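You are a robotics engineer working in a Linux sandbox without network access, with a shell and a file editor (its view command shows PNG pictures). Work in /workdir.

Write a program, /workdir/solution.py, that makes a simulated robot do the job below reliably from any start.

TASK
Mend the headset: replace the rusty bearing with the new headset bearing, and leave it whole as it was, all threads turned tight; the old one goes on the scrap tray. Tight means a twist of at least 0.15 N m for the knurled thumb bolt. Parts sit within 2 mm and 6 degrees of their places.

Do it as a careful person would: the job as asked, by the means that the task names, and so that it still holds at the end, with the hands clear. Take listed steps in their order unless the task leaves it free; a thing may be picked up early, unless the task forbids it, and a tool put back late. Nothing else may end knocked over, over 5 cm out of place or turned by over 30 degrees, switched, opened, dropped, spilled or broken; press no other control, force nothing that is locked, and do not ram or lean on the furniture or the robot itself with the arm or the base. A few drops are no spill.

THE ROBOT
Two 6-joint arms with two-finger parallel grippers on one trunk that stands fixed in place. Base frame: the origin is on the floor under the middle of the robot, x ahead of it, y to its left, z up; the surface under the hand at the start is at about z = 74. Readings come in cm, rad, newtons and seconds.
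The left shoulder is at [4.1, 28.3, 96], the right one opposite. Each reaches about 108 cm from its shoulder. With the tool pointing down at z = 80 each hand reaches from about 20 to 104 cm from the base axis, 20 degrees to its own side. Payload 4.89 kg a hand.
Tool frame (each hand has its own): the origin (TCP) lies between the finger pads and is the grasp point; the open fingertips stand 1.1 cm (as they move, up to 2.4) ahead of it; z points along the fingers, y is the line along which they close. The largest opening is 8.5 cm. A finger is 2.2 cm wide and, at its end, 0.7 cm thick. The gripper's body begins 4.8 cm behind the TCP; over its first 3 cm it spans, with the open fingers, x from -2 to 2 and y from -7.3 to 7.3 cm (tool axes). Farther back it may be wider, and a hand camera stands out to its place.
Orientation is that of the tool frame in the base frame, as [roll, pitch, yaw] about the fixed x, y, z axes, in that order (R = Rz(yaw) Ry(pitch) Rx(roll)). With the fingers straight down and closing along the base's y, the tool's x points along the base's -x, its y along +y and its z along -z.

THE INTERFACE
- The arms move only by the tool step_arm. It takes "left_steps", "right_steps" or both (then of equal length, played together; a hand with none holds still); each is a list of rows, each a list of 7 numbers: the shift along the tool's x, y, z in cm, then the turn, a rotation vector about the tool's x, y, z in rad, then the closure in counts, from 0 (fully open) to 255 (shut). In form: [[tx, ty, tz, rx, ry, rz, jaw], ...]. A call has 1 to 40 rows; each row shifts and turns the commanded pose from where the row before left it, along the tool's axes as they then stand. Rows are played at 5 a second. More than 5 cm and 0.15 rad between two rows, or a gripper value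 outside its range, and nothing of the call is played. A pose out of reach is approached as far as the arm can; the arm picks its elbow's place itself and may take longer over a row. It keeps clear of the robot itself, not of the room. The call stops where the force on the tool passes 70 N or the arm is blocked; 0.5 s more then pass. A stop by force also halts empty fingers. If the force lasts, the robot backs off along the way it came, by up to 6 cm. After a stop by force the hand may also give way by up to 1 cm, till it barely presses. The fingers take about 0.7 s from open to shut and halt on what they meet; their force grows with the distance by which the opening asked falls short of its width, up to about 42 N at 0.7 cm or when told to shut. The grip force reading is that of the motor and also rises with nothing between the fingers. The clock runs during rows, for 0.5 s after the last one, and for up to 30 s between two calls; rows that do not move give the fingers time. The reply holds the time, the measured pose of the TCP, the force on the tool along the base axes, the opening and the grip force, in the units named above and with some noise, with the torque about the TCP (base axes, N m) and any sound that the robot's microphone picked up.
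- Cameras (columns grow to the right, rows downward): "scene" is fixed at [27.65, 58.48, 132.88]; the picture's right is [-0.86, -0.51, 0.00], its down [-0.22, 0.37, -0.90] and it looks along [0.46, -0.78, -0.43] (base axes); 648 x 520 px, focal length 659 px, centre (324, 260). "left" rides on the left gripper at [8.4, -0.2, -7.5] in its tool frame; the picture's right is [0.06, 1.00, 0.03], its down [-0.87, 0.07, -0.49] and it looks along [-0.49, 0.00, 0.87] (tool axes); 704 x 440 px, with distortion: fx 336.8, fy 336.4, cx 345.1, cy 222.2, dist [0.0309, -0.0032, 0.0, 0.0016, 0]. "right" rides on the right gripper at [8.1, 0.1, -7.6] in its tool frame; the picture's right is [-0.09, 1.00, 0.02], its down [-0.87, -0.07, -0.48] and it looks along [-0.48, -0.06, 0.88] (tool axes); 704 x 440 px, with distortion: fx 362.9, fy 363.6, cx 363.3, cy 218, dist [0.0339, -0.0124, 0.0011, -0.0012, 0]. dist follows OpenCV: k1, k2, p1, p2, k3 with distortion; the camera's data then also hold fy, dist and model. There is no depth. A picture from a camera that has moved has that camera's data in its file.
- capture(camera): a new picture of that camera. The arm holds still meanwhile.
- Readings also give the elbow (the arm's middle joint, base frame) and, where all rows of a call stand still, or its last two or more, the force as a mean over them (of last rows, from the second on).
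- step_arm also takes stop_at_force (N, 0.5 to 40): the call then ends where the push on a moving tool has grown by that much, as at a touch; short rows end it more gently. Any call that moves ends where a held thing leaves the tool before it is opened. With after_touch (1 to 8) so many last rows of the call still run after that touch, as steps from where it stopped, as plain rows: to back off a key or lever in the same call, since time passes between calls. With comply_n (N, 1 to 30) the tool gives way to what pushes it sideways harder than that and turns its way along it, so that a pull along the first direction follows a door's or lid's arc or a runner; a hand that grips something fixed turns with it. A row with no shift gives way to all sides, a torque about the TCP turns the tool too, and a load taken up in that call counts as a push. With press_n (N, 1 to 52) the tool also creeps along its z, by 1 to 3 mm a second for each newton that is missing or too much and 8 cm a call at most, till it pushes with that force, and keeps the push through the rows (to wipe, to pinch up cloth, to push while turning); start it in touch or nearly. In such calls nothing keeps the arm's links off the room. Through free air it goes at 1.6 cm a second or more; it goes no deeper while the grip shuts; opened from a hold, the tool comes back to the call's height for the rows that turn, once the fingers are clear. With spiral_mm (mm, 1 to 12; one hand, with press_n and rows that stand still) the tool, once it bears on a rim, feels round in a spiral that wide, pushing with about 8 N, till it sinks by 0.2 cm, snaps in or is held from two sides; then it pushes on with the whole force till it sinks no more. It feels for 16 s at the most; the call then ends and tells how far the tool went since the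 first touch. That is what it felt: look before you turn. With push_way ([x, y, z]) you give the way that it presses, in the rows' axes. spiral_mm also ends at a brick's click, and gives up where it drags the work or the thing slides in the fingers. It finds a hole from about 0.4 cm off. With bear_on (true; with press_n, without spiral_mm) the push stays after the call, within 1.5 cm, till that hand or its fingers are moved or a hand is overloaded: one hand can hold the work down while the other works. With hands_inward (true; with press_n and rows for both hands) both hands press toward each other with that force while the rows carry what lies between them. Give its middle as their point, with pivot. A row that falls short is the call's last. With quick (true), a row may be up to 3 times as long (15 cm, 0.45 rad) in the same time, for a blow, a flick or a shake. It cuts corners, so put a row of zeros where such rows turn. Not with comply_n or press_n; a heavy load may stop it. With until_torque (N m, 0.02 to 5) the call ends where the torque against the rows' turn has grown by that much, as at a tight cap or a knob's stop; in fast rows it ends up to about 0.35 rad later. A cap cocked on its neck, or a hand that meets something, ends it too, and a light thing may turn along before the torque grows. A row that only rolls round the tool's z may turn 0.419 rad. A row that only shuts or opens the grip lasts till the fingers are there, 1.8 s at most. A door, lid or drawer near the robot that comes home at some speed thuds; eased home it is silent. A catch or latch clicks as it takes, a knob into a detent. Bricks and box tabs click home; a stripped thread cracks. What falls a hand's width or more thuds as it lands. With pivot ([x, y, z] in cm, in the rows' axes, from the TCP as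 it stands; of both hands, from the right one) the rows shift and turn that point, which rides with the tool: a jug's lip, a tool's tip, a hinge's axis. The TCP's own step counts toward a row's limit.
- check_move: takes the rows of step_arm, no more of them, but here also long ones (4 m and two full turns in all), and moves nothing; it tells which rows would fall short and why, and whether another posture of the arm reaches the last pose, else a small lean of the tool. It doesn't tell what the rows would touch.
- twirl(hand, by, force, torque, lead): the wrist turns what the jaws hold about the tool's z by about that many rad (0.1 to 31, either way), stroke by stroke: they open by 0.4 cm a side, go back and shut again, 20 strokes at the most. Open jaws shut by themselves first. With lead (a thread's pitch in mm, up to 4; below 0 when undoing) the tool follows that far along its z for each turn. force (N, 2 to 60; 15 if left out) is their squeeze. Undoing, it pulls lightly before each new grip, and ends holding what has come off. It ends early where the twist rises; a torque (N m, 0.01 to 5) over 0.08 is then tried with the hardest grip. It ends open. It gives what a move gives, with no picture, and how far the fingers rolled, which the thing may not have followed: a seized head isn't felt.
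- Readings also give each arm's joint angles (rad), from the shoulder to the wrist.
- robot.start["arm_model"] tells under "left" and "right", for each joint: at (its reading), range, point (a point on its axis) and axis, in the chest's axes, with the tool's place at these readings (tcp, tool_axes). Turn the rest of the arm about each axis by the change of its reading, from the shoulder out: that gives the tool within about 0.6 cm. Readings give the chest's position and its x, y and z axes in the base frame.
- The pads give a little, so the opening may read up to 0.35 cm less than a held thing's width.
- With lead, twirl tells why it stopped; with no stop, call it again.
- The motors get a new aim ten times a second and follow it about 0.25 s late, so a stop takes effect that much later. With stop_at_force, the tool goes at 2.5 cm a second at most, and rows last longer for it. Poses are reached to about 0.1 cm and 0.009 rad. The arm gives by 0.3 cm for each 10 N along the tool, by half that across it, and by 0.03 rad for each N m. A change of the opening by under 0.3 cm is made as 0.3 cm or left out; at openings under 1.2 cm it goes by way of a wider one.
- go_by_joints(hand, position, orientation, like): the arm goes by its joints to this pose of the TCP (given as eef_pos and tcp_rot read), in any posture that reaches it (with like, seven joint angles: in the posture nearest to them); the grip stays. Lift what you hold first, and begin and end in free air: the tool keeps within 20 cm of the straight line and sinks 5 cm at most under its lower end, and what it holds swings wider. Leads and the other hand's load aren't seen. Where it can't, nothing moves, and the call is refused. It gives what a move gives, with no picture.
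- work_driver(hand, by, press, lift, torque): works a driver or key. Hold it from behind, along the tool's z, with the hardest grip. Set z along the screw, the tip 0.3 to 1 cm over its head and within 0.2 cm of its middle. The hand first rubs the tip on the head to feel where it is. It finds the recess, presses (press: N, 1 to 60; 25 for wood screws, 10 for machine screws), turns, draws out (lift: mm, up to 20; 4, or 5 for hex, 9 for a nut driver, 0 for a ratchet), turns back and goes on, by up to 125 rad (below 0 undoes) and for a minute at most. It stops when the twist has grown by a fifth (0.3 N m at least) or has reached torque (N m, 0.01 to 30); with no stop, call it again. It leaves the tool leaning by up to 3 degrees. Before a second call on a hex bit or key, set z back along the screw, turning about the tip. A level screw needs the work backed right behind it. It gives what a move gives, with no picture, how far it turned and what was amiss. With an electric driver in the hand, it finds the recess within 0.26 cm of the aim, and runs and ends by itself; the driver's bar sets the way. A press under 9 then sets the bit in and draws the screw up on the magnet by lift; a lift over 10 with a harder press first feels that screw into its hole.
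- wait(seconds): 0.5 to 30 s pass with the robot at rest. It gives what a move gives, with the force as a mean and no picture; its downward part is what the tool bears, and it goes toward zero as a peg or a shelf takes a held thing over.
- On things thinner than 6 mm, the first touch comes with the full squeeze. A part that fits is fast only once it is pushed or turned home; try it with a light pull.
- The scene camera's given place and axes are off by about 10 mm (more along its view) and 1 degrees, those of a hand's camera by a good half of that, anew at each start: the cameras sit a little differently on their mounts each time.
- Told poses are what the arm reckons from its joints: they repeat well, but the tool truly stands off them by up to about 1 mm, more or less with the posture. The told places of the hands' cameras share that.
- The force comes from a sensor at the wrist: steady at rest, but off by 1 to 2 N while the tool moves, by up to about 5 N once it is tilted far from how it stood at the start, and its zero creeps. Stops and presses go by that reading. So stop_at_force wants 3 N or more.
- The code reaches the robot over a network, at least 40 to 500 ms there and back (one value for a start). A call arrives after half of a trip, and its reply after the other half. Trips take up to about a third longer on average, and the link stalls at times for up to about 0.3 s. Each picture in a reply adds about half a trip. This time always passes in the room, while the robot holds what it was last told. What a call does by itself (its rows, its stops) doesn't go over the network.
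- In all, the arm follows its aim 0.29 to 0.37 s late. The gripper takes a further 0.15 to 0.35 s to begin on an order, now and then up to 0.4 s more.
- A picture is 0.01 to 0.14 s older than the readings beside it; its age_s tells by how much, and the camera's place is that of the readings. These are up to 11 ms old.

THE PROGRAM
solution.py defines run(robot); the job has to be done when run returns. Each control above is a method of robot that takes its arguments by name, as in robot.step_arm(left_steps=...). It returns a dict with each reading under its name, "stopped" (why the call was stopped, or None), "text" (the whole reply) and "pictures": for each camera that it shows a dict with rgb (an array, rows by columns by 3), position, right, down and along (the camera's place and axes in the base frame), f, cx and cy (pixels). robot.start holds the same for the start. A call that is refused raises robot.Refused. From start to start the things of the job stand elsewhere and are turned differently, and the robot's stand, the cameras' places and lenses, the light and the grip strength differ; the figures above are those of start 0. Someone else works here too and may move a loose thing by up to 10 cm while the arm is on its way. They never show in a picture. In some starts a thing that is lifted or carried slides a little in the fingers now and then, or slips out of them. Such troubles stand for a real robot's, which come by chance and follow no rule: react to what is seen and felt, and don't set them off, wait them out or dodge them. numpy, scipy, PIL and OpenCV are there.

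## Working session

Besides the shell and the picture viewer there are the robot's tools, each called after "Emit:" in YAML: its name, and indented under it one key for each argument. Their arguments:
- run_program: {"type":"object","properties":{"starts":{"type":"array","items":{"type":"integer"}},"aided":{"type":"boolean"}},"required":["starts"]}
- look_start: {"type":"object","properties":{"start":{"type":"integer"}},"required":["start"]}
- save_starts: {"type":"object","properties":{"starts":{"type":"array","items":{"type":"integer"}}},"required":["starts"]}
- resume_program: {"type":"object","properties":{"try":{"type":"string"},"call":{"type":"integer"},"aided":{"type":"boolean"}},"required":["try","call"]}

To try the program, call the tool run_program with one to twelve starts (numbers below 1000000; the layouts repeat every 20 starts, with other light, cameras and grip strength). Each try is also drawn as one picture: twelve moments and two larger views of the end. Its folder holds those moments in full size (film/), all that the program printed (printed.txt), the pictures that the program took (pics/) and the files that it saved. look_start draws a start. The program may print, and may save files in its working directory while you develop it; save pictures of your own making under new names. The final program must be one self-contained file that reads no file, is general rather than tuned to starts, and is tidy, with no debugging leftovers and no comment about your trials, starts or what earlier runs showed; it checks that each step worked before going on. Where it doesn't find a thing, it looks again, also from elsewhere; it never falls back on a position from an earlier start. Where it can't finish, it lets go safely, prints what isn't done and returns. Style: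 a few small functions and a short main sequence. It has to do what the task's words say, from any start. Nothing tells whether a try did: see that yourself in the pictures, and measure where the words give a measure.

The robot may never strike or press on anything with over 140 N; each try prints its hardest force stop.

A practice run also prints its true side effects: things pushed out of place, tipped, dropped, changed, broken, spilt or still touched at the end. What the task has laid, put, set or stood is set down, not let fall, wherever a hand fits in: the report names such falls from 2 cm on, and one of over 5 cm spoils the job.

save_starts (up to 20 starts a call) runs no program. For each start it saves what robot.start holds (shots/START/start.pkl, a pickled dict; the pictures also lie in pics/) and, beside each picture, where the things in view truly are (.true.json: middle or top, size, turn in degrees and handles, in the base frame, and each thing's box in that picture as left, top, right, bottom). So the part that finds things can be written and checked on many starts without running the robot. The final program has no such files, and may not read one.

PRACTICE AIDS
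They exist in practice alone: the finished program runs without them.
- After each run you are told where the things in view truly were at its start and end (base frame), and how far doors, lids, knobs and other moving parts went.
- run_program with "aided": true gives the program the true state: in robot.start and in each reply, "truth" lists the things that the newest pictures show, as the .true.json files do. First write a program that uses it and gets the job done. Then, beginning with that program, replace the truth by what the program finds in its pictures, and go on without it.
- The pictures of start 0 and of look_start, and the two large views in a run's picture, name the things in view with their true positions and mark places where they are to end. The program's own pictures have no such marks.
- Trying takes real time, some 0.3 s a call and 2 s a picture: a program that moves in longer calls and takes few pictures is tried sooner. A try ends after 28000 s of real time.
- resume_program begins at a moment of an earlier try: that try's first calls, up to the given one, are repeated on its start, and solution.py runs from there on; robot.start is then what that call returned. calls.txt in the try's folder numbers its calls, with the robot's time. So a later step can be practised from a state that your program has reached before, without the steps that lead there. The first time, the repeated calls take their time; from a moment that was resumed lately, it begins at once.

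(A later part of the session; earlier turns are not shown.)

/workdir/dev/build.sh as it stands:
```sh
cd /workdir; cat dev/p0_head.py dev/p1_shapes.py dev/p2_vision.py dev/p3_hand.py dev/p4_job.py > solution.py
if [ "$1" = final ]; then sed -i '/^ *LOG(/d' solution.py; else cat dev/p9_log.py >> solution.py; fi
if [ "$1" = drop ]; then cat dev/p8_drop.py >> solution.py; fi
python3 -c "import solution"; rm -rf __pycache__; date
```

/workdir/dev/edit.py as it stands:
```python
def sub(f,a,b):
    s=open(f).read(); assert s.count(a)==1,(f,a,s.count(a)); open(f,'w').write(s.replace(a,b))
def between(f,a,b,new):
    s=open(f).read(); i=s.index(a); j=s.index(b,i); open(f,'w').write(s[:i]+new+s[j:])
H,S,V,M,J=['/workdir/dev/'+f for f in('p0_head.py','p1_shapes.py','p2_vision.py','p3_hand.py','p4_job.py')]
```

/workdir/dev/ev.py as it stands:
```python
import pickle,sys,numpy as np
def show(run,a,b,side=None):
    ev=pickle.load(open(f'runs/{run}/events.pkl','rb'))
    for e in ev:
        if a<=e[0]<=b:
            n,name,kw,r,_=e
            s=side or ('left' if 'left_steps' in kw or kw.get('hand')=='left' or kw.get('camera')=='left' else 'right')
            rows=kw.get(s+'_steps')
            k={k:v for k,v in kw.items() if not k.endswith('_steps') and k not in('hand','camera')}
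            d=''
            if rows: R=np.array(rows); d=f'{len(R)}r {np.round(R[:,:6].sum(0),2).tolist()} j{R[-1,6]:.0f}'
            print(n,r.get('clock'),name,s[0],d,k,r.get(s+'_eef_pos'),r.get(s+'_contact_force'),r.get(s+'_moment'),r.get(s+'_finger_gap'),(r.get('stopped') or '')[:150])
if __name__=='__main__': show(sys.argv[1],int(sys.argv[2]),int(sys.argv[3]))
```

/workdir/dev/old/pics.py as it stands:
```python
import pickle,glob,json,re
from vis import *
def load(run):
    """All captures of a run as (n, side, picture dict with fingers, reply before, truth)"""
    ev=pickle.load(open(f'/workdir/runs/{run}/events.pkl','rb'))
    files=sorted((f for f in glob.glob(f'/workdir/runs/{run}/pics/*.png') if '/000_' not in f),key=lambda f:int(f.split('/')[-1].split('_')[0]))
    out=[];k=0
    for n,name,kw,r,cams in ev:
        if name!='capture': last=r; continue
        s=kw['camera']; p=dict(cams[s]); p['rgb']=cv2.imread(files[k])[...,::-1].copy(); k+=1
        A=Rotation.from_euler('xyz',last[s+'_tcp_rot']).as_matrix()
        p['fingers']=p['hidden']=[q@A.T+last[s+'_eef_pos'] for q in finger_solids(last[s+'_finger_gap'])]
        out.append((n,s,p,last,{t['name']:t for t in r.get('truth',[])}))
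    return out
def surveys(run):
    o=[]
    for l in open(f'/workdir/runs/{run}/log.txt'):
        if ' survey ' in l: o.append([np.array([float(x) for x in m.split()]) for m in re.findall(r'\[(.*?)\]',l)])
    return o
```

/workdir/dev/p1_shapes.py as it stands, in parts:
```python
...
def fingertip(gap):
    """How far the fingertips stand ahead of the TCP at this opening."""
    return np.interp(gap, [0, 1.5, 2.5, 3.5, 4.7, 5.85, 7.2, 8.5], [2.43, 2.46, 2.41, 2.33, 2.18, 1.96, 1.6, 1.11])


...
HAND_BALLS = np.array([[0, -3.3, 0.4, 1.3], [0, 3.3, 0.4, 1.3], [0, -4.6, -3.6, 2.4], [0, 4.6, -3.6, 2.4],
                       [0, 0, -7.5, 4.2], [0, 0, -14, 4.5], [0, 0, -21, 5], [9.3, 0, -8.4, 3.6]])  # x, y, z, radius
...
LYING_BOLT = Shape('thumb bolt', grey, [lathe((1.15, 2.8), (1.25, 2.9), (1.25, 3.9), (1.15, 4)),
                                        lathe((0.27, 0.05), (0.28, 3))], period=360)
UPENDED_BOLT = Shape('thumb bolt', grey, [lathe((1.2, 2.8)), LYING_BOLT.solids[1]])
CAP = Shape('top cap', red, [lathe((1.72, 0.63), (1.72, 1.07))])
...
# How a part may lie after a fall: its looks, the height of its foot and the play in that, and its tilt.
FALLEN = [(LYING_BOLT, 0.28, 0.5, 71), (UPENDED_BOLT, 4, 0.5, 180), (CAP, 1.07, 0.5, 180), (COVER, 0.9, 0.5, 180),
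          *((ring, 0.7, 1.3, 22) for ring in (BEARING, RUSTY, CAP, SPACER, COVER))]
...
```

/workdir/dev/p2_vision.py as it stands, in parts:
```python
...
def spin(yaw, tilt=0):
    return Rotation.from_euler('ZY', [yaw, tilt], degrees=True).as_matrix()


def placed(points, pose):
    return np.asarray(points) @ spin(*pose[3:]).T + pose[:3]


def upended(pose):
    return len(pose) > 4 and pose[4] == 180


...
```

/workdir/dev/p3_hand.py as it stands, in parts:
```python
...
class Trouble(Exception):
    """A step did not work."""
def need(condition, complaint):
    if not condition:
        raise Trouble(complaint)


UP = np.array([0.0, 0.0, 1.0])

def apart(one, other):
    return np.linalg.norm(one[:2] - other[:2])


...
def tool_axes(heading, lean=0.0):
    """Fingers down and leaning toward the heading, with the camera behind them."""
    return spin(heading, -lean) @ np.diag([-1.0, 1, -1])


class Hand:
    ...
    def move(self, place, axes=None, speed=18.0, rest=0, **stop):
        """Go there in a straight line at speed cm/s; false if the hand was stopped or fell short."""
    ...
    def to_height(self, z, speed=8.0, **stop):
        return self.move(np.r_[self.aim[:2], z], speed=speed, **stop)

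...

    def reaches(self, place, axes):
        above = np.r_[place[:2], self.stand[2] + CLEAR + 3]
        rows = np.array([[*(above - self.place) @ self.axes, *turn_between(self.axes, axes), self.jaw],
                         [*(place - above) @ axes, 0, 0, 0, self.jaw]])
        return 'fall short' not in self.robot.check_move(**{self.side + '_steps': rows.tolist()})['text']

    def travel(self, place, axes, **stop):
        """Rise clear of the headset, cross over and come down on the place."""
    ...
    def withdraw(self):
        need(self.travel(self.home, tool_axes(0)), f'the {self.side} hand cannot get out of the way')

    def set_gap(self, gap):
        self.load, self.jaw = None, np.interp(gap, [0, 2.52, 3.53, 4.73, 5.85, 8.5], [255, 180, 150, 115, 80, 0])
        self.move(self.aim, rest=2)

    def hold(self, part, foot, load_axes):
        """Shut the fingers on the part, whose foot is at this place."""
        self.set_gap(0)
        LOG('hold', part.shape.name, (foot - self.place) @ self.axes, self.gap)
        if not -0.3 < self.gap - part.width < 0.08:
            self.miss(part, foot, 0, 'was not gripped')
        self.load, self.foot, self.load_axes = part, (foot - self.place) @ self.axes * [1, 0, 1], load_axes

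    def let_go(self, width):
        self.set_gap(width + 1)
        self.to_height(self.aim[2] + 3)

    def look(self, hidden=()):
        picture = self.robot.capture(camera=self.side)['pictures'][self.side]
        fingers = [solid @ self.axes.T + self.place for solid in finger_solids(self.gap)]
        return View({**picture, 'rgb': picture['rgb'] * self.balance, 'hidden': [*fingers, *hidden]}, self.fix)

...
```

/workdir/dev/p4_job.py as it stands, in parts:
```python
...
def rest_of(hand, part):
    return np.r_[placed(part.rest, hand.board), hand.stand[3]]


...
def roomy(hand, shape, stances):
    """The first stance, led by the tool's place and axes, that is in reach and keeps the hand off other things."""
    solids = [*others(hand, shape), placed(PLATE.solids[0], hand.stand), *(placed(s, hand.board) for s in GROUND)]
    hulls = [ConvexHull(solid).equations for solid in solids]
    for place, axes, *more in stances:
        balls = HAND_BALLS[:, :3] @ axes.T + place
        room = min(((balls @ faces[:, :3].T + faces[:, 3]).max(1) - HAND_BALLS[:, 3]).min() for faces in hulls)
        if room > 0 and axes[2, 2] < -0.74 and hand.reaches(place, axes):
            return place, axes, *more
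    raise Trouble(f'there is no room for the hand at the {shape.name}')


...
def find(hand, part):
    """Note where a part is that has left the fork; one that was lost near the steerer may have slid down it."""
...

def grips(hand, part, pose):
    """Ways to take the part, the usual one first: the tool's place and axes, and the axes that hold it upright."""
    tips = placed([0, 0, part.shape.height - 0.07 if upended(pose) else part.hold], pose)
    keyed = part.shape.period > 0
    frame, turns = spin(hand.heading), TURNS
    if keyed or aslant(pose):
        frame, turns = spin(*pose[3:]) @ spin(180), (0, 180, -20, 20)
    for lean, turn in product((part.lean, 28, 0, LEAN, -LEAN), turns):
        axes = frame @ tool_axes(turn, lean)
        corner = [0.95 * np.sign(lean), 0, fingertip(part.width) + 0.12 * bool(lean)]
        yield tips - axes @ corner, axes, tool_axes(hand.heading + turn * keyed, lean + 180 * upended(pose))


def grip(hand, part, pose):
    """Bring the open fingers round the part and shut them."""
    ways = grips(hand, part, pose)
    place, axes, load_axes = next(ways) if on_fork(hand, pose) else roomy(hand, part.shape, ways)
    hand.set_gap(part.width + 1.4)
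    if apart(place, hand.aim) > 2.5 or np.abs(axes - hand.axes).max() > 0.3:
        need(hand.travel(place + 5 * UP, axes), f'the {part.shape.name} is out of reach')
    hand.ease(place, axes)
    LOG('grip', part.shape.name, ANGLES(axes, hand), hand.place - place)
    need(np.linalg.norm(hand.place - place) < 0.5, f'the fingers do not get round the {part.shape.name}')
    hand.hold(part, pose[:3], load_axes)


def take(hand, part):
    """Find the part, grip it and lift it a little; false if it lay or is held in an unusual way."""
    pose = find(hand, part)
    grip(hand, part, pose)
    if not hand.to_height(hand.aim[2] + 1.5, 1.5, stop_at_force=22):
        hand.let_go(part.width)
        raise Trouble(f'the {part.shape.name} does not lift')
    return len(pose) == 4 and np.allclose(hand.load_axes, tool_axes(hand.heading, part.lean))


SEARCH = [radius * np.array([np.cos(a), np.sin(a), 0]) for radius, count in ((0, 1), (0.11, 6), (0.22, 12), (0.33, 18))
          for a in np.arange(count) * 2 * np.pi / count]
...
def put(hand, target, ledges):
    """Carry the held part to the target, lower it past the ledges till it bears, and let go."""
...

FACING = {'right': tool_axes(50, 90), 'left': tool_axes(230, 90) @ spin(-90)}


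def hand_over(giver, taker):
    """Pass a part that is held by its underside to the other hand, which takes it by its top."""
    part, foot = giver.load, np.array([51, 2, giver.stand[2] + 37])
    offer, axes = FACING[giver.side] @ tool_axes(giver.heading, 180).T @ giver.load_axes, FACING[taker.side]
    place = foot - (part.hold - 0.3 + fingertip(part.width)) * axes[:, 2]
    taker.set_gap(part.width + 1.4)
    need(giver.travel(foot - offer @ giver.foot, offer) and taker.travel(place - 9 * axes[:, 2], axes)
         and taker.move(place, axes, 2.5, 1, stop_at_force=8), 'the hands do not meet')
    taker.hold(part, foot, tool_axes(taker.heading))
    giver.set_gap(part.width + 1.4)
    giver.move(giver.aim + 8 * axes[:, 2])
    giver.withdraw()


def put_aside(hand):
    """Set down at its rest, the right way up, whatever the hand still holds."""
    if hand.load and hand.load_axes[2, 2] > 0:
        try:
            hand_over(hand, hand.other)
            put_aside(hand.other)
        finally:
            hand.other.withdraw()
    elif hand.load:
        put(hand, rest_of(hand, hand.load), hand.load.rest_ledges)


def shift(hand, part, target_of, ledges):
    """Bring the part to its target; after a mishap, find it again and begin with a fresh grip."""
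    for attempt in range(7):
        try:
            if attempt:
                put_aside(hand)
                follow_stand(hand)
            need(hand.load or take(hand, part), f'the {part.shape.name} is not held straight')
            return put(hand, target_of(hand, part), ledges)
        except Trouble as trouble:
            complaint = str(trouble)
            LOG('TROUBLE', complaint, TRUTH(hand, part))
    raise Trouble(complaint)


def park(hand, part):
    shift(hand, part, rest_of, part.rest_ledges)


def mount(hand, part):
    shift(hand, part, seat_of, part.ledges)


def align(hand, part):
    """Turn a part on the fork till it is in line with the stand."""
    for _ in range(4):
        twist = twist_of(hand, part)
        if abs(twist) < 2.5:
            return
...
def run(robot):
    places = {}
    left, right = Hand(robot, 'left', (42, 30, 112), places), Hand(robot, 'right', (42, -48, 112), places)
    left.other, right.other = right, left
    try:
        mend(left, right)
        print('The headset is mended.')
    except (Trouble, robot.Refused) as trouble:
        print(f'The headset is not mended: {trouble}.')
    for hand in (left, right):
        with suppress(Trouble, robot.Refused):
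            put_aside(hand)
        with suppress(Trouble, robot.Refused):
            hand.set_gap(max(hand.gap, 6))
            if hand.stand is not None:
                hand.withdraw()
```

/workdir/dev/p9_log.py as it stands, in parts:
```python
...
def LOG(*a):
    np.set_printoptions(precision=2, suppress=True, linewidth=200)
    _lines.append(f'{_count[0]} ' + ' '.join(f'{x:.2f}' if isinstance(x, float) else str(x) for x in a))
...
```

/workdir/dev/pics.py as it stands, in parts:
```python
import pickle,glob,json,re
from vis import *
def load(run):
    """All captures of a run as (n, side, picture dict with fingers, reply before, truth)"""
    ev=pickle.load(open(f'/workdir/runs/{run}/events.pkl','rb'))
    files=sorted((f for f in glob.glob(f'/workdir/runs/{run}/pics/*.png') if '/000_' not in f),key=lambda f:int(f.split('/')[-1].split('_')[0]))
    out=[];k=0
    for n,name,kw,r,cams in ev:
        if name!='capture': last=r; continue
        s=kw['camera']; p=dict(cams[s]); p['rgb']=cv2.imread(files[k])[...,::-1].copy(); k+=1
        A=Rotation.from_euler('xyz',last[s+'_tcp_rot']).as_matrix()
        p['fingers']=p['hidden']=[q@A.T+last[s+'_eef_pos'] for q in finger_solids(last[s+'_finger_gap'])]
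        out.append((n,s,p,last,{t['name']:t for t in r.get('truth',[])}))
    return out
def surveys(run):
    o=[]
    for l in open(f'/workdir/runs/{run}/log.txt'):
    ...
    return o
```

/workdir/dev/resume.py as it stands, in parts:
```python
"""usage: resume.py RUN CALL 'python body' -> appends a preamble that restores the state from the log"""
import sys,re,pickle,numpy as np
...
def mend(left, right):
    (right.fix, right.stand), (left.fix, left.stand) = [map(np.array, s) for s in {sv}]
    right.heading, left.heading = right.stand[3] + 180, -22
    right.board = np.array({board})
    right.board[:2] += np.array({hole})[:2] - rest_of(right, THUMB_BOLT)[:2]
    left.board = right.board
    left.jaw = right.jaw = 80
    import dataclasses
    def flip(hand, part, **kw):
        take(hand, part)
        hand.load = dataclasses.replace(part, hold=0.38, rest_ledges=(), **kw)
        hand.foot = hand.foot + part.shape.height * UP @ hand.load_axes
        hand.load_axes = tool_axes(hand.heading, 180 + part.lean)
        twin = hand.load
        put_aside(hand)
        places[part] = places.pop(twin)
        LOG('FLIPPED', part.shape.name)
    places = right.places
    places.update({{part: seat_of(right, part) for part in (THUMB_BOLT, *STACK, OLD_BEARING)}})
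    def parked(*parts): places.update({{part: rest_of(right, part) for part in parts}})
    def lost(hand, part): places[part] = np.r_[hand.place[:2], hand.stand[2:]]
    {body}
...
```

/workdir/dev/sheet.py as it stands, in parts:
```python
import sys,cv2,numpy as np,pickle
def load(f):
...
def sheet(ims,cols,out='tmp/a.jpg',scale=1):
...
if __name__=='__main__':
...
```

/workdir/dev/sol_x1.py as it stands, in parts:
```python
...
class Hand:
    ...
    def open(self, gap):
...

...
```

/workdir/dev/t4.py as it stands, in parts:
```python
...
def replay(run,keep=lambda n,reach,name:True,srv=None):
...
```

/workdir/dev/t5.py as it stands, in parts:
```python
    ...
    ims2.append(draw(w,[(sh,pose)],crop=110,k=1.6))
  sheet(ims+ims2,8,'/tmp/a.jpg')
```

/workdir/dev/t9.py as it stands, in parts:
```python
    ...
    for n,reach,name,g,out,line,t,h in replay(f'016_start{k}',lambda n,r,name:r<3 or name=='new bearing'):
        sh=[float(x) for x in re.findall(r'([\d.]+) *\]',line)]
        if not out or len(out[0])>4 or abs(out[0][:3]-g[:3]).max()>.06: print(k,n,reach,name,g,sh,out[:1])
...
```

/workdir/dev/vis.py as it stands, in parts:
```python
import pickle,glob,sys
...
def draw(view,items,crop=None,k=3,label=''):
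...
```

```bash
cd /workdir/dev && python3 - <<'E'
from edit import *
between(J,"FACING = ","    taker.set_gap",'''def hand_over(giver, taker):
    """Pass a part that is held by its underside to the other hand, which takes it by its top."""
    part, pose = giver.load, np.array([52, 0, giver.stand[2] + 37, 25, 90])
    offer, axes = spin(*pose[3:]) @ spin(-giver.heading) @ giver.load_axes, spin(*pose[3:]) @ tool_axes(-90, 28)
    place = placed([0, 0, part.hold - 0.2], pose) - axes @ lowest_corner(part, 28)
''')
between(J,"    need(giver.travel(foot","    giver.withdraw()",'''    need(giver.travel(pose[:3] - offer @ giver.foot, offer) and taker.travel(place - 9 * axes[:, 2], axes)
         and taker.move(place, axes, 2.5, 1, stop_at_force=8), 'the hands do not meet')
    taker.hold(part, pose[:3], tool_axes(taker.heading, 28))
    giver.set_gap(part.width + 1.4)
    giver.move(giver.aim - 8 * offer[:, 2])
''')
sub(J,'''        corner = [0.95 * np.sign(lean), 0, fingertip(part.width) + 0.12 * bool(lean)]
        yield tips - axes @ corner, axes, tool_axes(hand.heading + turn * keyed, lean + 180 * upended(pose))
''','''        load_axes = tool_axes(hand.heading + turn * keyed, lean + 180 * upended(pose))
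        yield tips - axes @ lowest_corner(part, lean), axes, load_axes
''')
sub(J,"def grips(",'''def lowest_corner(part, lean):
    """Where the fingers that hold the part reach lowest, in the tool's axes."""
    return [0.95 * np.sign(lean), 0, fingertip(part.width) + 0.12 * bool(lean)]


def grips(''')
sub(J,"axes[2, 2] < -0.74","axes[2, 2] < -0.6")
sub(S,"FALLEN = [(LYING_BOLT, 0.28, 0.5, 71), (UPENDED_BOLT, 4, 0.5, 180), (CAP","FALLEN = [(LYING_BOLT, 0.28, 0.5, 71), (LYING_BOLT, 1.25, 0.5, 90),\n          (UPENDED_BOLT, 4, 0.5, 180), (CAP")
sub(J,'''            hand.set_gap(max(hand.gap, 6))
''','''            if hand.load:
                hand.to_height(hand.stand[2], stop_at_force=6)
            hand.set_gap(max(hand.gap, 6))
''')
sub('resume.py',"hold=0.38","hold=0.28")
E
cd ..; bash dev/build.sh; python3 dev/resume.py 016_start120 148 'parked(THUMB_BOLT, *STACK); right.balance = np.array([0.95, 1.0, 1.05])
    flip(right, THUMB_BOLT, rest=(11, 12, 0)); park(right, THUMB_BOLT)
    flip(right, TOP_CAP); park(right, TOP_CAP)
    flip(right, BEARING_COVER); park(right, BEARING_COVER)
    nb = dataclasses.replace(NEW_BEARING, lean=0); places[nb] = np.array([82.9, 2.2, left.stand[2] + 0.8, 0]); right.withdraw(); park(left, nb); left.withdraw(); flip(right, nb); places[NEW_BEARING] = places.pop(nb); park(left, NEW_BEARING)'
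```

```text
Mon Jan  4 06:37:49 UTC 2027
```

Emit:
resume_program:
  try: "016_start120"
  call: 148
  aided: true

```text
start 120: the program ran to its end; ended at 2169 s after 644 calls; force stops 0; side effects: none; picture: runs/019_start120/film.png
truly, at the start (base frame, cm): headset bearing middle [82.9, 2.2, 76.0], turned 86.0 degrees; head tube middle [63.3, -5.4, 84.1], turned -105.0 degrees; bearing cover middle [62.9, -7.0, 89.1], turned -105.0 degrees; headset spacer middle [62.9, -7.0, 90.1], turned -105.0 degrees; handlebar stem middle [62.4, -9.1, 92.7], turned -105.0 degrees; top cap middle [62.9, -7.0, 94.7], turned -105.0 degrees; knurled thumb bolt middle [62.9, -7.0, 94.8], turned -105.0 degrees; scrap tray middle [95.1, 8.4, 75.0], turned -115.0 degrees; fork stand middle [62.9, -7.0, 84.7], turned -105.0 degrees; headset board middle [61.8, -8.0, 75.8], turned -89.0 degrees
truly, at the end (base frame, cm): headset bearing middle [82.9, 2.2, 76.0], turned 86.0 degrees; head tube middle [52.6, -24.9, 79.4], turned -104.0 degrees; bearing cover middle [51.6, 5.7, 75.3], turned -102.0 degrees; headset spacer middle [50.3, -2.5, 75.5], turned -104.0 degrees; handlebar stem middle [49.9, -13.1, 76.9], turned -105.0 degrees; top cap middle [61.6, -26.3, 75.4], turned -104.0 degrees; knurled thumb bolt middle [40.2, 29.9, 75.0], turned 89.0 degrees; rusty bearing middle [64.1, -8.5, 79.8], turned -104.0 degrees; scrap tray middle [95.1, 8.4, 75.0], turned -115.0 degrees
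The headset is not mended: the thumb bolt was not found.
```

```bash
cd /workdir && cat runs/019_start120/log.txt | grep -v "grip\|follow" | sed 's/  */ /g' | cut -c1-270 | head -60
```

```text
5 see 2.50 thumb bolt [ 70.07 -24.15 75.44 -104.63 0.92] T[70.0,-23.9,77.4] y76 t0
11 hold thumb bolt [-0.05 -0.04 4.99] 2.53
18 hold thumb bolt [ 0.96 -0.04 2.64] 2.53
26 down thumb bolt 0 [ 0.32 -0.2 0.01] T[74.3,-19.2,76.9] y-113 t179
30 FLIPPED thumb bolt
34 see 2.50 thumb bolt [ 73.94 -20.48 74.84 -104.8 0.4 ] [ 73.94 -20.48 74.84 -104.8 0.4 ] [ 75.52 -16.46 75.12 -112.64 71. 0.38] [ 74.39 -22.79 76.09 -267.76 90. 0.31] [ 74.31 -19.41 78.84 -104.8 180. 0.7 ] T[74.3,-19.2,76.9] y-113 t180
40 hold thumb bolt [ 0.04 0.06 -1.55] 2.50
41 NEED the thumb bolt is not held straight
41 TROUBLE the thumb bolt is not held straight T[74.4,-19.3,78.4] y-113 t180
47 hold thumb bolt [2.04 0.02 4.74] 2.53
57 ledge thumb bolt [ 0.57 -0.2 1.24] T[70.6,-24.3,81.2] y77 t2
62 ledge thumb bolt [ 0.31 -0.16 0.99] T[70.3,-24.3,80.9] y77 t1
67 ledge thumb bolt [ 0.38 -0.19 1.16] T[70.4,-24.3,81.1] y77 t1
72 ledge thumb bolt [ 0.37 -0.2 1.2 ] T[70.4,-24.3,81.1] y77 t2
77 ledge thumb bolt [ 0.45 -0.23 1.2 ] T[70.5,-24.4,81.1] y77 t2
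82 ledge thumb bolt [ 0.46 -0.17 1.03] T[70.5,-24.3,80.9] y77 t1
87 ledge thumb bolt [ 0.49 -0.29 1.12] T[70.5,-24.4,81.0] y77 t1
92 ledge thumb bolt [ 0.54 -0.24 1.12] T[70.6,-24.4,81.0] y77 t1
97 ledge thumb bolt [ 0.56 -0.06 0.99] T[70.6,-24.2,80.9] y77 t1
102 ledge thumb bolt [ 0.49 -0.15 1.03] T[70.5,-24.3,80.9] y76 t1
107 ledge thumb bolt [0.55 0. 1.06] T[70.6,-24.1,80.9] y77 t1
112 ledge thumb bolt [ 0.48 -0.02 1.05] T[70.5,-24.1,81.0] y77 t2
117 ledge thumb bolt [ 0.19 -0.11 0.89] T[70.3,-24.2,80.8] y77 t1
122 ledge thumb bolt [ 0.2 -0.29 0.97] T[70.2,-24.4,80.9] y77 t1
127 ledge thumb bolt [ 0.26 -0.4 0.99] T[70.3,-24.5,80.9] y77 t1
132 ledge thumb bolt [ 0.24 -0.42 0.92] T[70.3,-24.6,80.8] y77 t1
137 ledge thumb bolt [ 0.28 -0.53 0.9 ] T[70.3,-24.7,80.8] y77 t1
142 ledge thumb bolt [ 0.44 -0.62 1.05] T[70.5,-24.7,80.9] y77 t2
147 ledge thumb bolt [ 0.64 -0.43 0.97] T[70.7,-24.6,80.8] y77 t1
152 ledge thumb bolt [ 0.7 -0.18 0.76] T[70.7,-24.3,80.7] y77 t1
157 ledge thumb bolt [ 0.64 -0.14 0.75] T[70.7,-24.2,80.6] y77 t1
162 ledge thumb bolt [0.53 0.18 0.44] T[70.5,-23.9,80.3] y77 t0
167 ledge thumb bolt [0.44 0.11 0.53] T[70.5,-24.0,80.4] y77 t1
170 ledge thumb bolt [0.45 0.19 0.46] T[70.5,-23.9,80.4] y77 t1
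175 ledge thumb bolt [0.18 0.23 0.37] T[70.2,-23.9,80.3] y77 t1
178 ledge thumb bolt [0.31 0.14 0.44] T[70.3,-24.0,80.3] y77 t1
181 ledge thumb bolt [0.26 0.15 0.43] T[70.3,-24.0,80.3] y77 t3
184 ledge thumb bolt [0.24 0.13 0.45] T[70.3,-24.0,80.3] y77 t4
187 ledge thumb bolt [0.26 0.01 0.49] T[70.4,-24.1,80.4] y77 t5
192 ledge thumb bolt [ 0. -0.16 0.4 ] T[70.1,-24.3,80.3] y77 t4
197 ledge thumb bolt [-0.03 -0.27 0.29] T[70.0,-24.4,80.2] y77 t4
203 ledge thumb bolt [-0.42 -0.43 0. ] T[69.6,-24.5,79.9] y77 t2
208 ledge thumb bolt [ 0.18 -0.48 0.46] T[70.2,-24.6,80.4] y77 t4
213 ledge thumb bolt [ 0.19 -0.58 0.42] T[70.3,-24.7,80.3] y77 t4
218 ledge thumb bolt [ 0.38 -0.53 0.39] T[70.5,-24.6,80.3] y77 t4
223 ledge thumb bolt [ 0.4 -0.48 0.42] T[70.5,-24.6,80.3] y77 t4
228 ledge thumb bolt [ 0.29 -0.03 -0.03] T[70.3,-24.1,79.9] y77 t3
231 TROUBLE the thumb bolt does not go on T[53.7,0.8,111.9] y114 t90
237 see 2.50 thumb bolt [ 74.73 -19.09 74.84 -104.63 0. ] [ 74.94 -18.46 73.64 -104.63 0. ] [ 76.36 -12.73 75.12 -114.8 71. 0.03] [ 73.04 -15.99 76.09 -274.53 90. 0.11] [ 75.14 -18.31 78.84 -104.63 180. 0.04] T[40.8,29.9,108.9] y98 t25
240 see 24 thumb bolt [ 82.29 0.53 74.84 -104.63 0.56] [ 83.01 1.25 73.64 -104.63 0.61] [ 91.1 6.48 73.92 -240.32 71. 0.61] [ 91.61 5.31 74.89 -213.03 90. 0.5 ] [ 59.82 -2.52 80.12 -104.63 180. 0.63] T[40.8,29.9,108.9] y98 t25
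244 see 2.50 thumb bolt [ 80.89 -1.31 74.84 -104.63 0.23] [ 78.19 4.94 73.64 -104.63 0. ] [ 81.93 -1.31 73.92 -172.53 71. 0.36] [ 82.02 -1.81 74.89 -181.11 90. 0.35] [ 85.25 -3.59 77.64 -104.63 180. 0. ] T[40.8,29.9,108.9] y98 t25
249 see 2.50 thumb bolt [ 58.66 -3.36 74.84 -104.63 0. ] [ 59.08 1.89 73.64 -104.63 0. ] [ 57.43 -4.19 76.4 -271.26 71. 0.4 ] [ 56.74 -4.33 77.37 -283.9 90. 0.33] [ 58.41 -1.42 80.12 -104.63 180. 0.29] T[40.8,29.9,108.9] y98 t25
277 see 2.50 thumb bolt [ 83.85 3.67 74.84 -104.63 0. ] [ 79.46 -1.87 73.64 -104.63 0.15] [ 80.29 3.31 73.92 -88.76 71. 0.28] [ 83.89 -0.05 74.89 -184.16 90. 0.31] [ 84.53 -0.35 77.64 -104.63 180. 0.31] T[40.8,29.9,108.9] y98 t25
310 see 2.50 thumb bolt [ 90.8 7.74 74.84 -104.63 0. ] [ 93.01 3.75 73.64 -104.63 0.31] [ 93.65 8.33 73.92 -137.48 71. 0.32] [ 93.58 8.56 74.89 -133.24 90. 0.3 ] [ 91.11 6.12 77.64 -104.63 180. 0.18] T[40.8,29.9,108.9] y98 t25
311 NEED the right hand cannot rise
311 TROUBLE the right hand cannot rise T[40.8,29.9,108.9] y98 t25
318 see 2.50 thumb bolt [ 74.73 -19.09 74.84 -104.63 0. ] [ 74.94 -18.46 73.64 -104.63 0. ] [ 74.33 -15.33 75.12 -79.81 71. 0.07] [ 77.38 -23.94 76.09 -105.82 90. 0.14] [ 75.09 -17.94 78.84 -104.63 180. 0.01] T[40.8,29.9,108.9] y98 t25
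321 see 24 thumb bolt [ 82.29 0.58 74.84 -104.63 0.58] [ 83.01 1.27 73.64 -104.63 0.61] [ 52.78 5.58 75.12 -126.96 71. 0.69] [ 64.76 -7.4 77.37 -122.31 90. 0.77] [ 59.8 -2.51 80.12 -104.63 180. 0.63] T[40.8,29.9,108.9] y98 t25
324 NEED the way down is not free
329 see 2.50 thumb bolt [ 51.45 8.3 74.84 -104.63 0.03] [ 50.57 2.72 74.84 -104.63 0.4 ] [ 53.26 6.82 75.12 -128.2 71. 0.27] [ 50.68 1.21 76.09 -281.94 90. 0.22] [ 51.58 4.61 78.84 -104.63 180. 0.56] T[40.8,29.9,108.9] y98 t25
```

```bash
cd /workdir && python3 dev/ev.py 019_start120 47 60 | cut -c1-200; python3 - <<'E'
import pickle
ev=pickle.load(open('runs/019_start120/events.pkl','rb'))
for e in ev[50:54]: print(e[0],e[1],e[3].get('left_joint angles'),e[3].get('right_elbow'))
for e in ev[300:312]: print(e[0],e[1],e[3].get('right_eef_pos'),e[3].get('right_joint angles'),e[3].get('right_contact_force'),e[3]['text'][:60] if e[1]=='check_move' else '')
E
ls runs/019_start120/film
```

```text
47 635.2 step_arm l 3r [0.0, 0.0, 0.0, 0.0, 0.0, 0.0] j255 {} [56.49, 2.55, 111.88] [4.2, 2.3, -0.4] [0.03, 0.03, -0.23] 2.53 
48 637.4 step_arm r 3r [0.0, 0.0, 0.0, 0.0, 0.0, 0.0] j139 {} [53.34, 0.67, 111.81] [0.4, -3.5, 2.1] [0.02, 0.28, 0.31] 3.84 
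49 639.0 step_arm r 3r [-0.02, -0.04, -8.0, 0.0, 0.0, 0.0] j139 {} [46.15, -2.71, 111.78] [0.5, -3.7, 2.1] [0.02, 0.28, 0.35] 3.84 
50 642.8 step_arm r 14r [4.97, -42.67, -13.04, 0.34, 1.55, 0.34] j139 {} [42.01, -47.98, 112.03] [-0.6, 0.7, 1.1] [-0.1, -0.05, -0.02] 3.84 
51 None check_move l 2r [-17.21, 11.69, 30.53, -1.59, -0.59, 0.18] j255 {} None None None None 
52 646.9 step_arm l 14r [-21.05, -2.94, 20.35, -1.59, -0.59, 0.18] j255 {} [69.64, -23.89, 102.32] [1.4, 0.5, 0.8] [-0.05, 0.23, -0.09] 2.53 
53 649.0 step_arm l 6r [8.35, 0.01, 15.8, -0.0, -0.0, -0.0] j255 {} [69.66, -23.9, 84.44] [1.2, 0.5, 1.0] [-0.05, 0.24, -0.08] 2.53 
54 650.4 step_arm l 2r [0.38, 0.0, 0.74, -0.0, -0.0, -0.0] j255 {'stop_at_force': 6} [69.68, -23.88, 83.69] [1.2, 0.7, 0.6] [-0.08, 0.2, -0.09] 2.53 
55 651.7 step_arm l 1r [0.1, -0.01, 0.2, -0.0, -0.0, -0.0] j255 {'stop_at_force': 6} [69.71, -23.91, 83.68] [1.2, 0.1, 0.2] [-0.02, 0.18, -0.06] 2.53 
56 653.0 step_arm l 1r [0.16, -0.0, 0.28, -0.0, 0.0, -0.0] j255 {'stop_at_force': 6} [69.89, -23.87, 83.85] [1.7, 0.5, 0.9] [-0.04, 0.28, -0.08] 2.53 
57 656.6 step_arm l 18r [0.74, 0.0, 1.37, 0.0, 0.0, 0.0] j255 {'stop_at_force': 4} [70.26, -24.1, 84.23] [1.2, 0.3, 0.7] [-0.04, 0.2, -0.06] 2.53 stopped in row 15 (left hand): the arm was blocked (fo
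58 657.8 step_arm l 1r [0.21, 0.0, 0.39, 0.0, 0.0, 0.0] j255 {} [70.37, -24.17, 84.43] [1.5, 0.8, 0.4] [-0.1, 0.23, -0.11] 2.53 
59 659.3 step_arm l 3r [0.94, 0.04, 0.38, -0.0, 0.03, 0.01] j255 {'stop_at_force': 6} [69.84, -23.9, 83.79] [1.4, 0.6, 0.8] [-0.06, 0.24, -0.09] 2.53 
60 660.6 step_arm l 1r [0.15, -0.01, 0.24, -0.0, 0.0, -0.0] j255 {'stop_at_force': 6} [69.67, -23.85, 83.58] [1.7, 0.4, 0.7] [-0.03, 0.26, -0.09] 2.53 
51 check_move None None
52 step_arm [0.693, 0.867, 0.0, 0.813, 2.147, 1.71, 0.274] [-6.7, -33.51, 135.69]
53 step_arm [0.693, 1.014, 0.0, 1.009, 2.491, 1.71, 0.274] [-6.7, -33.51, 135.69]
54 step_arm [0.693, 1.023, 0.0, 1.011, 2.501, 1.71, 0.274] [-6.7, -33.51, 135.69]
301 check_move None None None right hand would fall short: row 1, 2 (row 1: joint 3 at its
302 check_move None None None right hand would fall short: row 1, 2 (row 1: joint 3 at its
303 check_move None None None right hand would fall short: row 1, 2 (row 1: joint 3 at its
304 check_move None None None right hand would fall short: row 1 (row 1: joint 3 at its en
305 check_move None None None right hand would fall short: row 1, 2 (row 1: joint 3 at its
306 check_move None None None every row is in reach
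307 step_arm [82.84, 0.58, 100.32] [0.269, 0.864, 0.0, 0.766, 1.808, 1.269, -1.018] [-1.2, 0.7, 0.3] 
308 step_arm [90.37, 5.97, 100.28] [0.363, 1.251, 0.0, 0.058, 1.66, 1.508, -0.155] [-0.4, -0.1, 0.3] 
309 step_arm [90.51, 6.14, 85.32] [0.367, 1.213, 0.0, 0.518, 2.079, 1.518, -0.155] [-0.9, 0.0, 0.6] 
310 capture None None None 
311 step_arm [90.48, 6.12, 99.62] [0.367, 1.267, 0.0, 0.04, 1.658, 1.518, -0.155] [-0.8, -0.3, 0.4] 
312 step_arm [90.32, 6.05, 100.26] [0.367, 1.269, 0.0, 0.019, 1.641, 1.517, -0.155] [-0.8, -0.3, 0.0] 
00_506s.png
01_598s.png
02_667s.png
03_781s.png
04_868s.png
05_1024s.png
06_1141s.png
07_1339s.png
08_1490s.png
09_1748s.png
10_1938s.png
11_2169s.png
```

View /workdir/runs/019_start120/film.png

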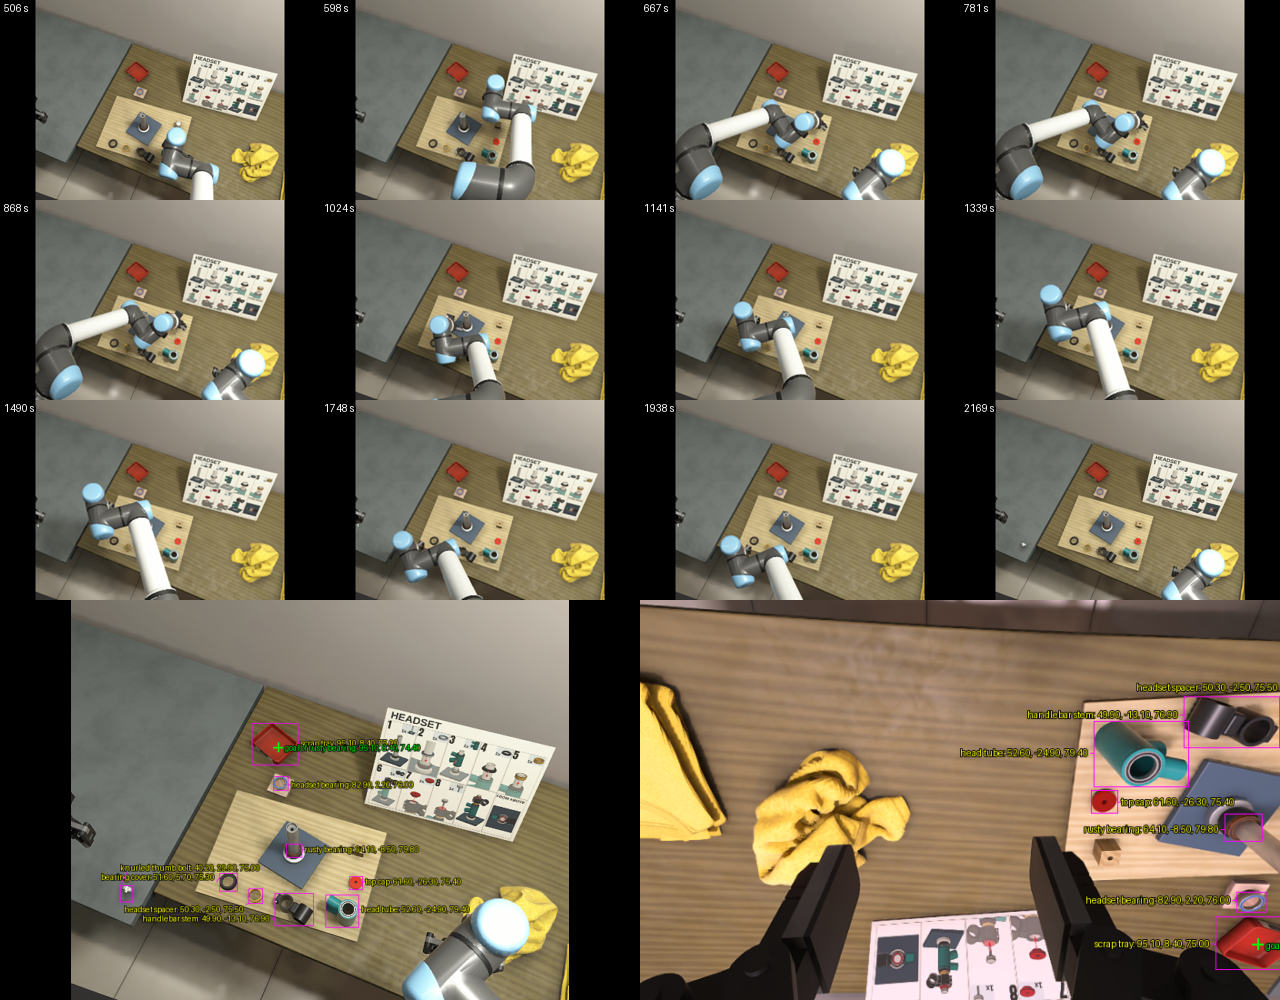

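```bash
cd /workdir && python3 - <<'E'
import pickle,numpy as np
s=pickle.load(open('shots/0/start.pkl','rb'))
for side in('left','right'):
    m=s['arm_model'][side]; print(side,m['tcp'])
    for j in m['joints'][3:]: print(j)
E
```

```text
left [51.52, 22.21, 24.11]Traceback (most recent call last):
  File "<stdin>", line 5, in <module>
KeyError: 'joints'
```

```bash
cd /workdir && python3 - <<'E'
import pickle,numpy as np
s=pickle.load(open('shots/0/start.pkl','rb'))
for side in('left','right'):
    m=s['arm_model'][side]; print(side,m['tcp'],np.round(m['point'],1).tolist(),np.round(m['axis'],2).tolist()[3:],m['range'][3:])
E
```

```text
left [51.52, 22.21, 24.11] [[6.0, 42.0, 0.0], [4.1, 28.3, 0.0], [4.1, 28.3, 0.0], [4.9, 41.4, 42.5], [43.3, 36.2, 48.3], [41.6, 23.6, 48.3], [51.5, 22.2, 38.3]] [[0.14, 0.99, 0.0], [-0.14, -0.99, 0.0], [0.99, -0.14, 0.0], [-0.0, 0.0, 1.0]] [[0.03491, 2.86234], [-1.15192, 4.76475], [-2.96706, 2.96706], [-3.05433, 3.05433]]
right [48.32, -28.41, 20.42] [[6.0, -42.0, 0.0], [5.9, -28.2, 0.0], [5.9, -28.2, 0.0], [-0.7, -41.3, 42.0], [38.4, -41.2, 44.6], [38.3, -28.5, 44.6], [48.3, -28.4, 34.6]] [[-0.0, 1.0, 0.0], [0.0, -1.0, 0.0], [-1.0, -0.0, -0.0], [0.0, 0.0, -1.0]] [[0.03491, 2.86234], [-1.15192, 4.76475], [-2.96706, 2.96706], [-3.05433, 3.05433]]
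```

```bash
cd /workdir/dev && python3 - <<'E'
from edit import *
sub(M,"    def reaches(self",'''    def bulk(self, place, axes):
        """The middles and radii of balls that fill the hand and the wrist's joints at this pose."""
        wrist, outward = place - 24.2 * axes[:, 2], np.sign(self.home[1])
        across = unit(np.cross(UP, wrist - [5, 28.3 * outward, 0]))
        back = unit(np.cross(across, axes[:, 2]))
        joints = wrist + np.array([6 * back, 13 * back, 10 * back + 12 * outward * across])
        return np.vstack([HAND_BALLS[:, :3] @ axes.T + place, joints]), np.r_[HAND_BALLS[:, 3], 5, 5, 5.5]

    def reaches(self''')
sub(M,"def apart(",'''def unit(vector):
    return vector / np.linalg.norm(vector)


def apart(''')
between(J,"        balls = HAND_BALLS","        if room > 0",'''        balls, radii = hand.bulk(place, axes)
        room = min(((balls @ faces[:, :3].T + faces[:, 3]).max(1) - radii).min() for faces in hulls)
''')
between(J,"def lowest_corner(","def grips(","")
between(J,"        load_axes = tool_axes(hand.heading + turn * keyed","\n\ndef grip(",'''        corner = [0.95 * np.sign(lean), 0, fingertip(part.width) + 0.12 * bool(lean)]
        yield tips - axes @ corner, axes, tool_axes(hand.heading + turn * keyed, lean)
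''')
sub(J,"and the axes that hold it upright.","and the axes to carry it level.")
sub(J,"    hand.hold(part, pose[:3], load_axes)\n","    hand.hold(part, pose[:3] - upended(pose) * part.shape.height * UP, load_axes)\n")
between(J,"def take(","SEARCH =",'''def pick_up(hand, part):
    """Find the part, grip it and lift it a little; gives the pose in which it lay."""
    pose = find(hand, part)
    grip(hand, part, pose)
    if not hand.to_height(hand.aim[2] + 1.5, 1.5, stop_at_force=22):
        hand.let_go(part.width)
        raise Trouble(f'the {part.shape.name} does not lift')
    return pose


''')
between(J,"def hand_over(","def shift(",'''def put_aside(hand):
    """Set down at its rest whatever the hand still holds."""
    if hand.load:
        put(hand, rest_of(hand, hand.load), hand.load.rest_ledges)


def hand_over(left, right):
    """Pass a part that the left hand holds by its underside to the right hand, which takes it by its top."""
    part, top, axes = left.load, np.array([51, 2, left.stand[2] + 37]), tool_axes(50, 90)
    offer = tool_axes(230, 90) @ spin(-90) @ tool_axes(left.heading).T @ left.load_axes
    foot = top + part.shape.height * axes[:, 2]
    place = foot - (part.hold - 0.1 + fingertip(part.width)) * axes[:, 2]
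    right.set_gap(part.width + 1.4)
    need(left.travel(top - offer @ left.foot, offer) and right.travel(place - 8 * axes[:, 2], axes)
         and right.move(place, axes, 2.5, 1, stop_at_force=8), 'the hands do not meet')
    right.hold(part, foot, tool_axes(right.heading))
    left.set_gap(part.width + 1.4)
    left.move(left.aim - 8 * offer[:, 2])


def turn_over(left, right):
    """Turn the part that the right hand holds upside down, by way of a spot that both hands reach."""
    part, spot = right.load, np.r_[placed([-17.5, -3, 0], right.board), 0]
    put(right, spot, ())
    right.withdraw()
    with suppress(Trouble):
        if upended(pick_up(left, part)):
            hand_over(left, right)
    if left.load:
        right.withdraw()
        put(left, spot, ())
    left.withdraw()


def take(hand, part):
    """Get the part into the hand, the right way up; false if it lay or is held in an unusual way."""
    pose = pick_up(hand, part)
    if upended(pose):
        turn_over(hand.other, hand)
    return len(pose) == 4 and np.allclose(hand.load_axes, tool_axes(hand.heading, part.lean))


''')
between('resume.py',"    def flip(","    places = right.places",'''    def flip(part, spot):
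        take(right, part)
        axes, top = tool_axes(230, 90) @ spin(-90), np.array([51, 2, left.stand[2] + 37])
        left.set_gap(part.width + 1.4)
        right.travel(top - tool_axes(50, 90) @ (right.foot - [0, 0, part.shape.height]), tool_axes(50, 90))
        place = top - (0.07 + fingertip(part.width)) * axes[:, 2]
        left.travel(place - 7 * axes[:, 2], axes); left.move(place, axes, 2.5, 1)
        left.hold(part, top, tool_axes(left.heading)); right.set_gap(part.width + 1.4); right.move(right.aim + 8 * axes[:, 2]); right.withdraw()
        put(left, np.r_[placed(spot, left.board), 0], ()); left.withdraw()
        LOG('FLIPPED', part.shape.name)
''')
E
cd ..; bash dev/build.sh; python3 dev/resume.py 016_start120 148 'parked(THUMB_BOLT, *STACK); right.balance = np.array([0.95, 1.0, 1.05]); left.balance = np.array([0.97, 1.0, 1.03])
    flip(THUMB_BOLT, (-14, 2, 0)); park(right, THUMB_BOLT)
    flip(TOP_CAP, (-13, 0, 0)); park(right, TOP_CAP)
    flip(BEARING_COVER, (-14, -9, 0)); park(right, BEARING_COVER)
    nb = dataclasses.replace(NEW_BEARING, lean=0, rest=(-17.5, -3, 0)); places[nb] = np.array([82.9, 2.2, left.stand[2] + 0.8, 0]); right.withdraw(); park(left, nb); left.withdraw(); flip(nb, (-17, 5, 0)); places[NEW_BEARING] = places.pop(nb); find(left, NEW_BEARING)'
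```

```text
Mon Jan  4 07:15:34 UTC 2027
```

Emit:
resume_program:
  try: "016_start120"
  call: 148
  aided: true

```text
start 120: the program ran to its end; ended at 1365 s after 356 calls; force stops 0; side effects: none; picture: runs/020_start120/film.png
truly, at the start (base frame, cm): headset bearing middle [82.9, 2.2, 76.0], turned 86.0 degrees; head tube middle [63.3, -5.4, 84.1], turned -105.0 degrees; bearing cover middle [62.9, -7.0, 89.1], turned -105.0 degrees; headset spacer middle [62.9, -7.0, 90.1], turned -105.0 degrees; handlebar stem middle [62.4, -9.1, 92.7], turned -105.0 degrees; top cap middle [62.9, -7.0, 94.7], turned -105.0 degrees; knurled thumb bolt middle [62.9, -7.0, 94.8], turned -105.0 degrees; scrap tray middle [95.1, 8.4, 75.0], turned -115.0 degrees; fork stand middle [62.9, -7.0, 84.7], turned -105.0 degrees; headset board middle [61.8, -8.0, 75.8], turned -89.0 degrees
truly, at the end (base frame, cm): headset bearing middle [66.4, 8.8, 75.2], turned -122.0 degrees; head tube middle [52.1, -24.3, 79.4], turned -104.0 degrees; bearing cover middle [50.1, 5.6, 75.3], turned -105.0 degrees; headset spacer middle [49.7, -1.8, 75.5], turned -104.0 degrees; handlebar stem middle [49.3, -12.4, 76.9], turned -105.0 degrees; top cap middle [61.2, -25.7, 75.4], turned -90.0 degrees; knurled thumb bolt middle [70.2, -24.0, 77.4], turned 62.0 degrees; rusty bearing middle [62.9, -7.0, 79.8], turned -105.0 degrees; scrap tray middle [95.1, 8.4, 75.0], turned -115.0 degrees
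The headset is mended.
```

```bash
cd /workdir && cat runs/020_start120/log.txt | grep -v "grip\|follow\| hold \|NEED" | sed 's/  */ /g; s/\[ *[-0-9.]* [-0-9.]* [-0-9.]* [-0-9.]* /[/g' | cut -c1-170 | head -50
```

```text
5 see 2.50 thumb bolt [0.92] T[70.0,-23.9,77.4] y76 t0
26 down thumb bolt 0 [-0.04 0.07 -0.02] T[63.4,5.9,76.9] y-113 t179
30 FLIPPED thumb bolt
34 see 2.50 thumb bolt [0.4 ] [0.4 ] [71. 0.37] [90. 0.31] [180. 0.65] T[63.4,5.9,76.9] y-112 t180
47 down thumb bolt 0 [ 0.02 -0.04 -0.01] T[58.5,9.4,76.9] y-97 t179
55 see 2.50 thumb bolt [0.4 ] [0.38] [71. 0.34] [90. 0.24] [180. 0.72] T[58.5,9.4,76.9] y-97 t180
71 TROUBLE the thumb bolt is not held straight T[52.3,3.6,111.7] y-39 t90
78 ledge thumb bolt [-0.01 0.03 -0.95] T[70.1,-24.0,78.8] y62 t0
80 down thumb bolt 0 [0.01 0.04 0.08] T[70.1,-24.0,77.4] y62 t0
89 see 2.50 thumb bolt [0.94] T[70.1,-24.0,77.4] y62 t0
99 down thumb bolt 0 [] T[70.1,-24.0,77.4] y62 t0
106 see 2.50 top cap [1. ] T[61.1,-25.6,75.4] y-104 t0
127 down top cap 0 [ 0.07 -0.04 0.05] T[61.7,4.6,75.4] y38 t180
131 FLIPPED top cap
135 see 2.50 top cap [0.48] [0.48] [180. 0.98] [-0.43 1. ] T[61.7,4.6,75.4] y38 t180
148 down top cap 0 [-0.07 -0.02 0.02] T[58.4,9.2,75.4] y53 t180
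156 see 2.50 top cap [0.49] [0.49] [180. 1. ] [-0.31 1. ] T[58.4,9.2,75.4] y53 t180
172 TROUBLE the top cap is not held straight T[51.3,2.4,111.8] y-39 t90
177 down top cap 0 [ 0.06 -0.05 0.09] T[61.2,-25.7,75.4] y-90 t1
186 see 2.50 top cap [0.98] T[61.2,-25.7,75.4] y-90 t0
196 down top cap 0 [ 0.07 -0.1 0.02] T[61.2,-25.7,75.4] y-90 t0
203 see 2.50 bearing cover [0.97] T[50.1,5.7,75.3] y-105 t0
224 down bearing cover 0 [-0.01 -0.05 0.04] T[52.5,5.5,75.3] y69 t180
228 FLIPPED bearing cover
232 see 2.50 bearing cover [0.48] [0.48] [180. 0.74] [5.32 0.64] T[52.5,5.5,75.3] y69 t180
245 down bearing cover 0 [] T[58.5,9.3,75.3] y69 t180
253 see 2.50 bearing cover [0.63] [0.57] [180. 0.74] [13.32 0.59] T[58.5,9.3,75.3] y69 t180
269 TROUBLE the bearing cover is not held straight T[51.3,2.4,111.8] y143 t90
274 down bearing cover 0 [0.04 0.01 0.08] T[50.0,5.6,75.3] y-105 t0
283 see 2.50 bearing cover [0.97] T[50.0,5.6,75.3] y-105 t0
293 down bearing cover 0 [ 0.12 -0.08 -0.02] T[50.1,5.6,75.3] y-105 t0
301 see 2.50 new bearing [1. ] T[82.9,2.2,76.0] y86 t0
314 down new bearing 0 [] T[58.5,9.3,75.2] y85 t0
322 see 2.50 new bearing [1. ] T[58.4,9.3,75.2] y85 t0
343 down new bearing 0 [-0.02 -0.02 0.12] T[66.4,8.8,75.2] y-122 t180
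347 FLIPPED new bearing
351 see 2.50 new bearing [1. ] T[66.4,8.8,75.2] y-122 t180
```

```bash
cd /workdir/dev && cat > t10.py <<'E'
from t4 import *
import cv2
from sheet import sheet
from vis import draw
ims=[]; C=[]
for run in ('019_start120','020_start120'):
  for n,reach,name,g,out,line,t,h in replay(run,lambda n,r,name:n==34 or run[2]=='0' and n in(55,232,253,283),'016_start120'):
    print(n,re.findall(r'([\d.]+) *\]',line))
    v=h.look([]); C.append((n,name,v,out[0])); w=h.look([]); w.picture['rgb']=np.clip(w.picture['rgb'],0,255).astype(np.uint8)
    ims.append(draw(w,[(s.COVER if 'cover' in name else s.UPENDED_BOLT,out[0])],crop=140,k=2.4,label=str(n)))
sheet(ims,3,'/tmp/a.jpg')
import pickle; pickle.dump(C,open('/tmp/C.pkl','wb'))
E
python3 t10.py
```

```text
34 ['0.38', '0.38', '0.36', '0.31', '0.7']
34 ['0.4', '0.4', '0.37', '0.28', '0.62']
55 ['0.35', '0.35', '0.32', '0.25', '0.72']
232 ['0.47', '0.47', '0.74', '0.65']
253 ['0.63', '0.58', '0.74', '0.55']
283 ['0.97']
```

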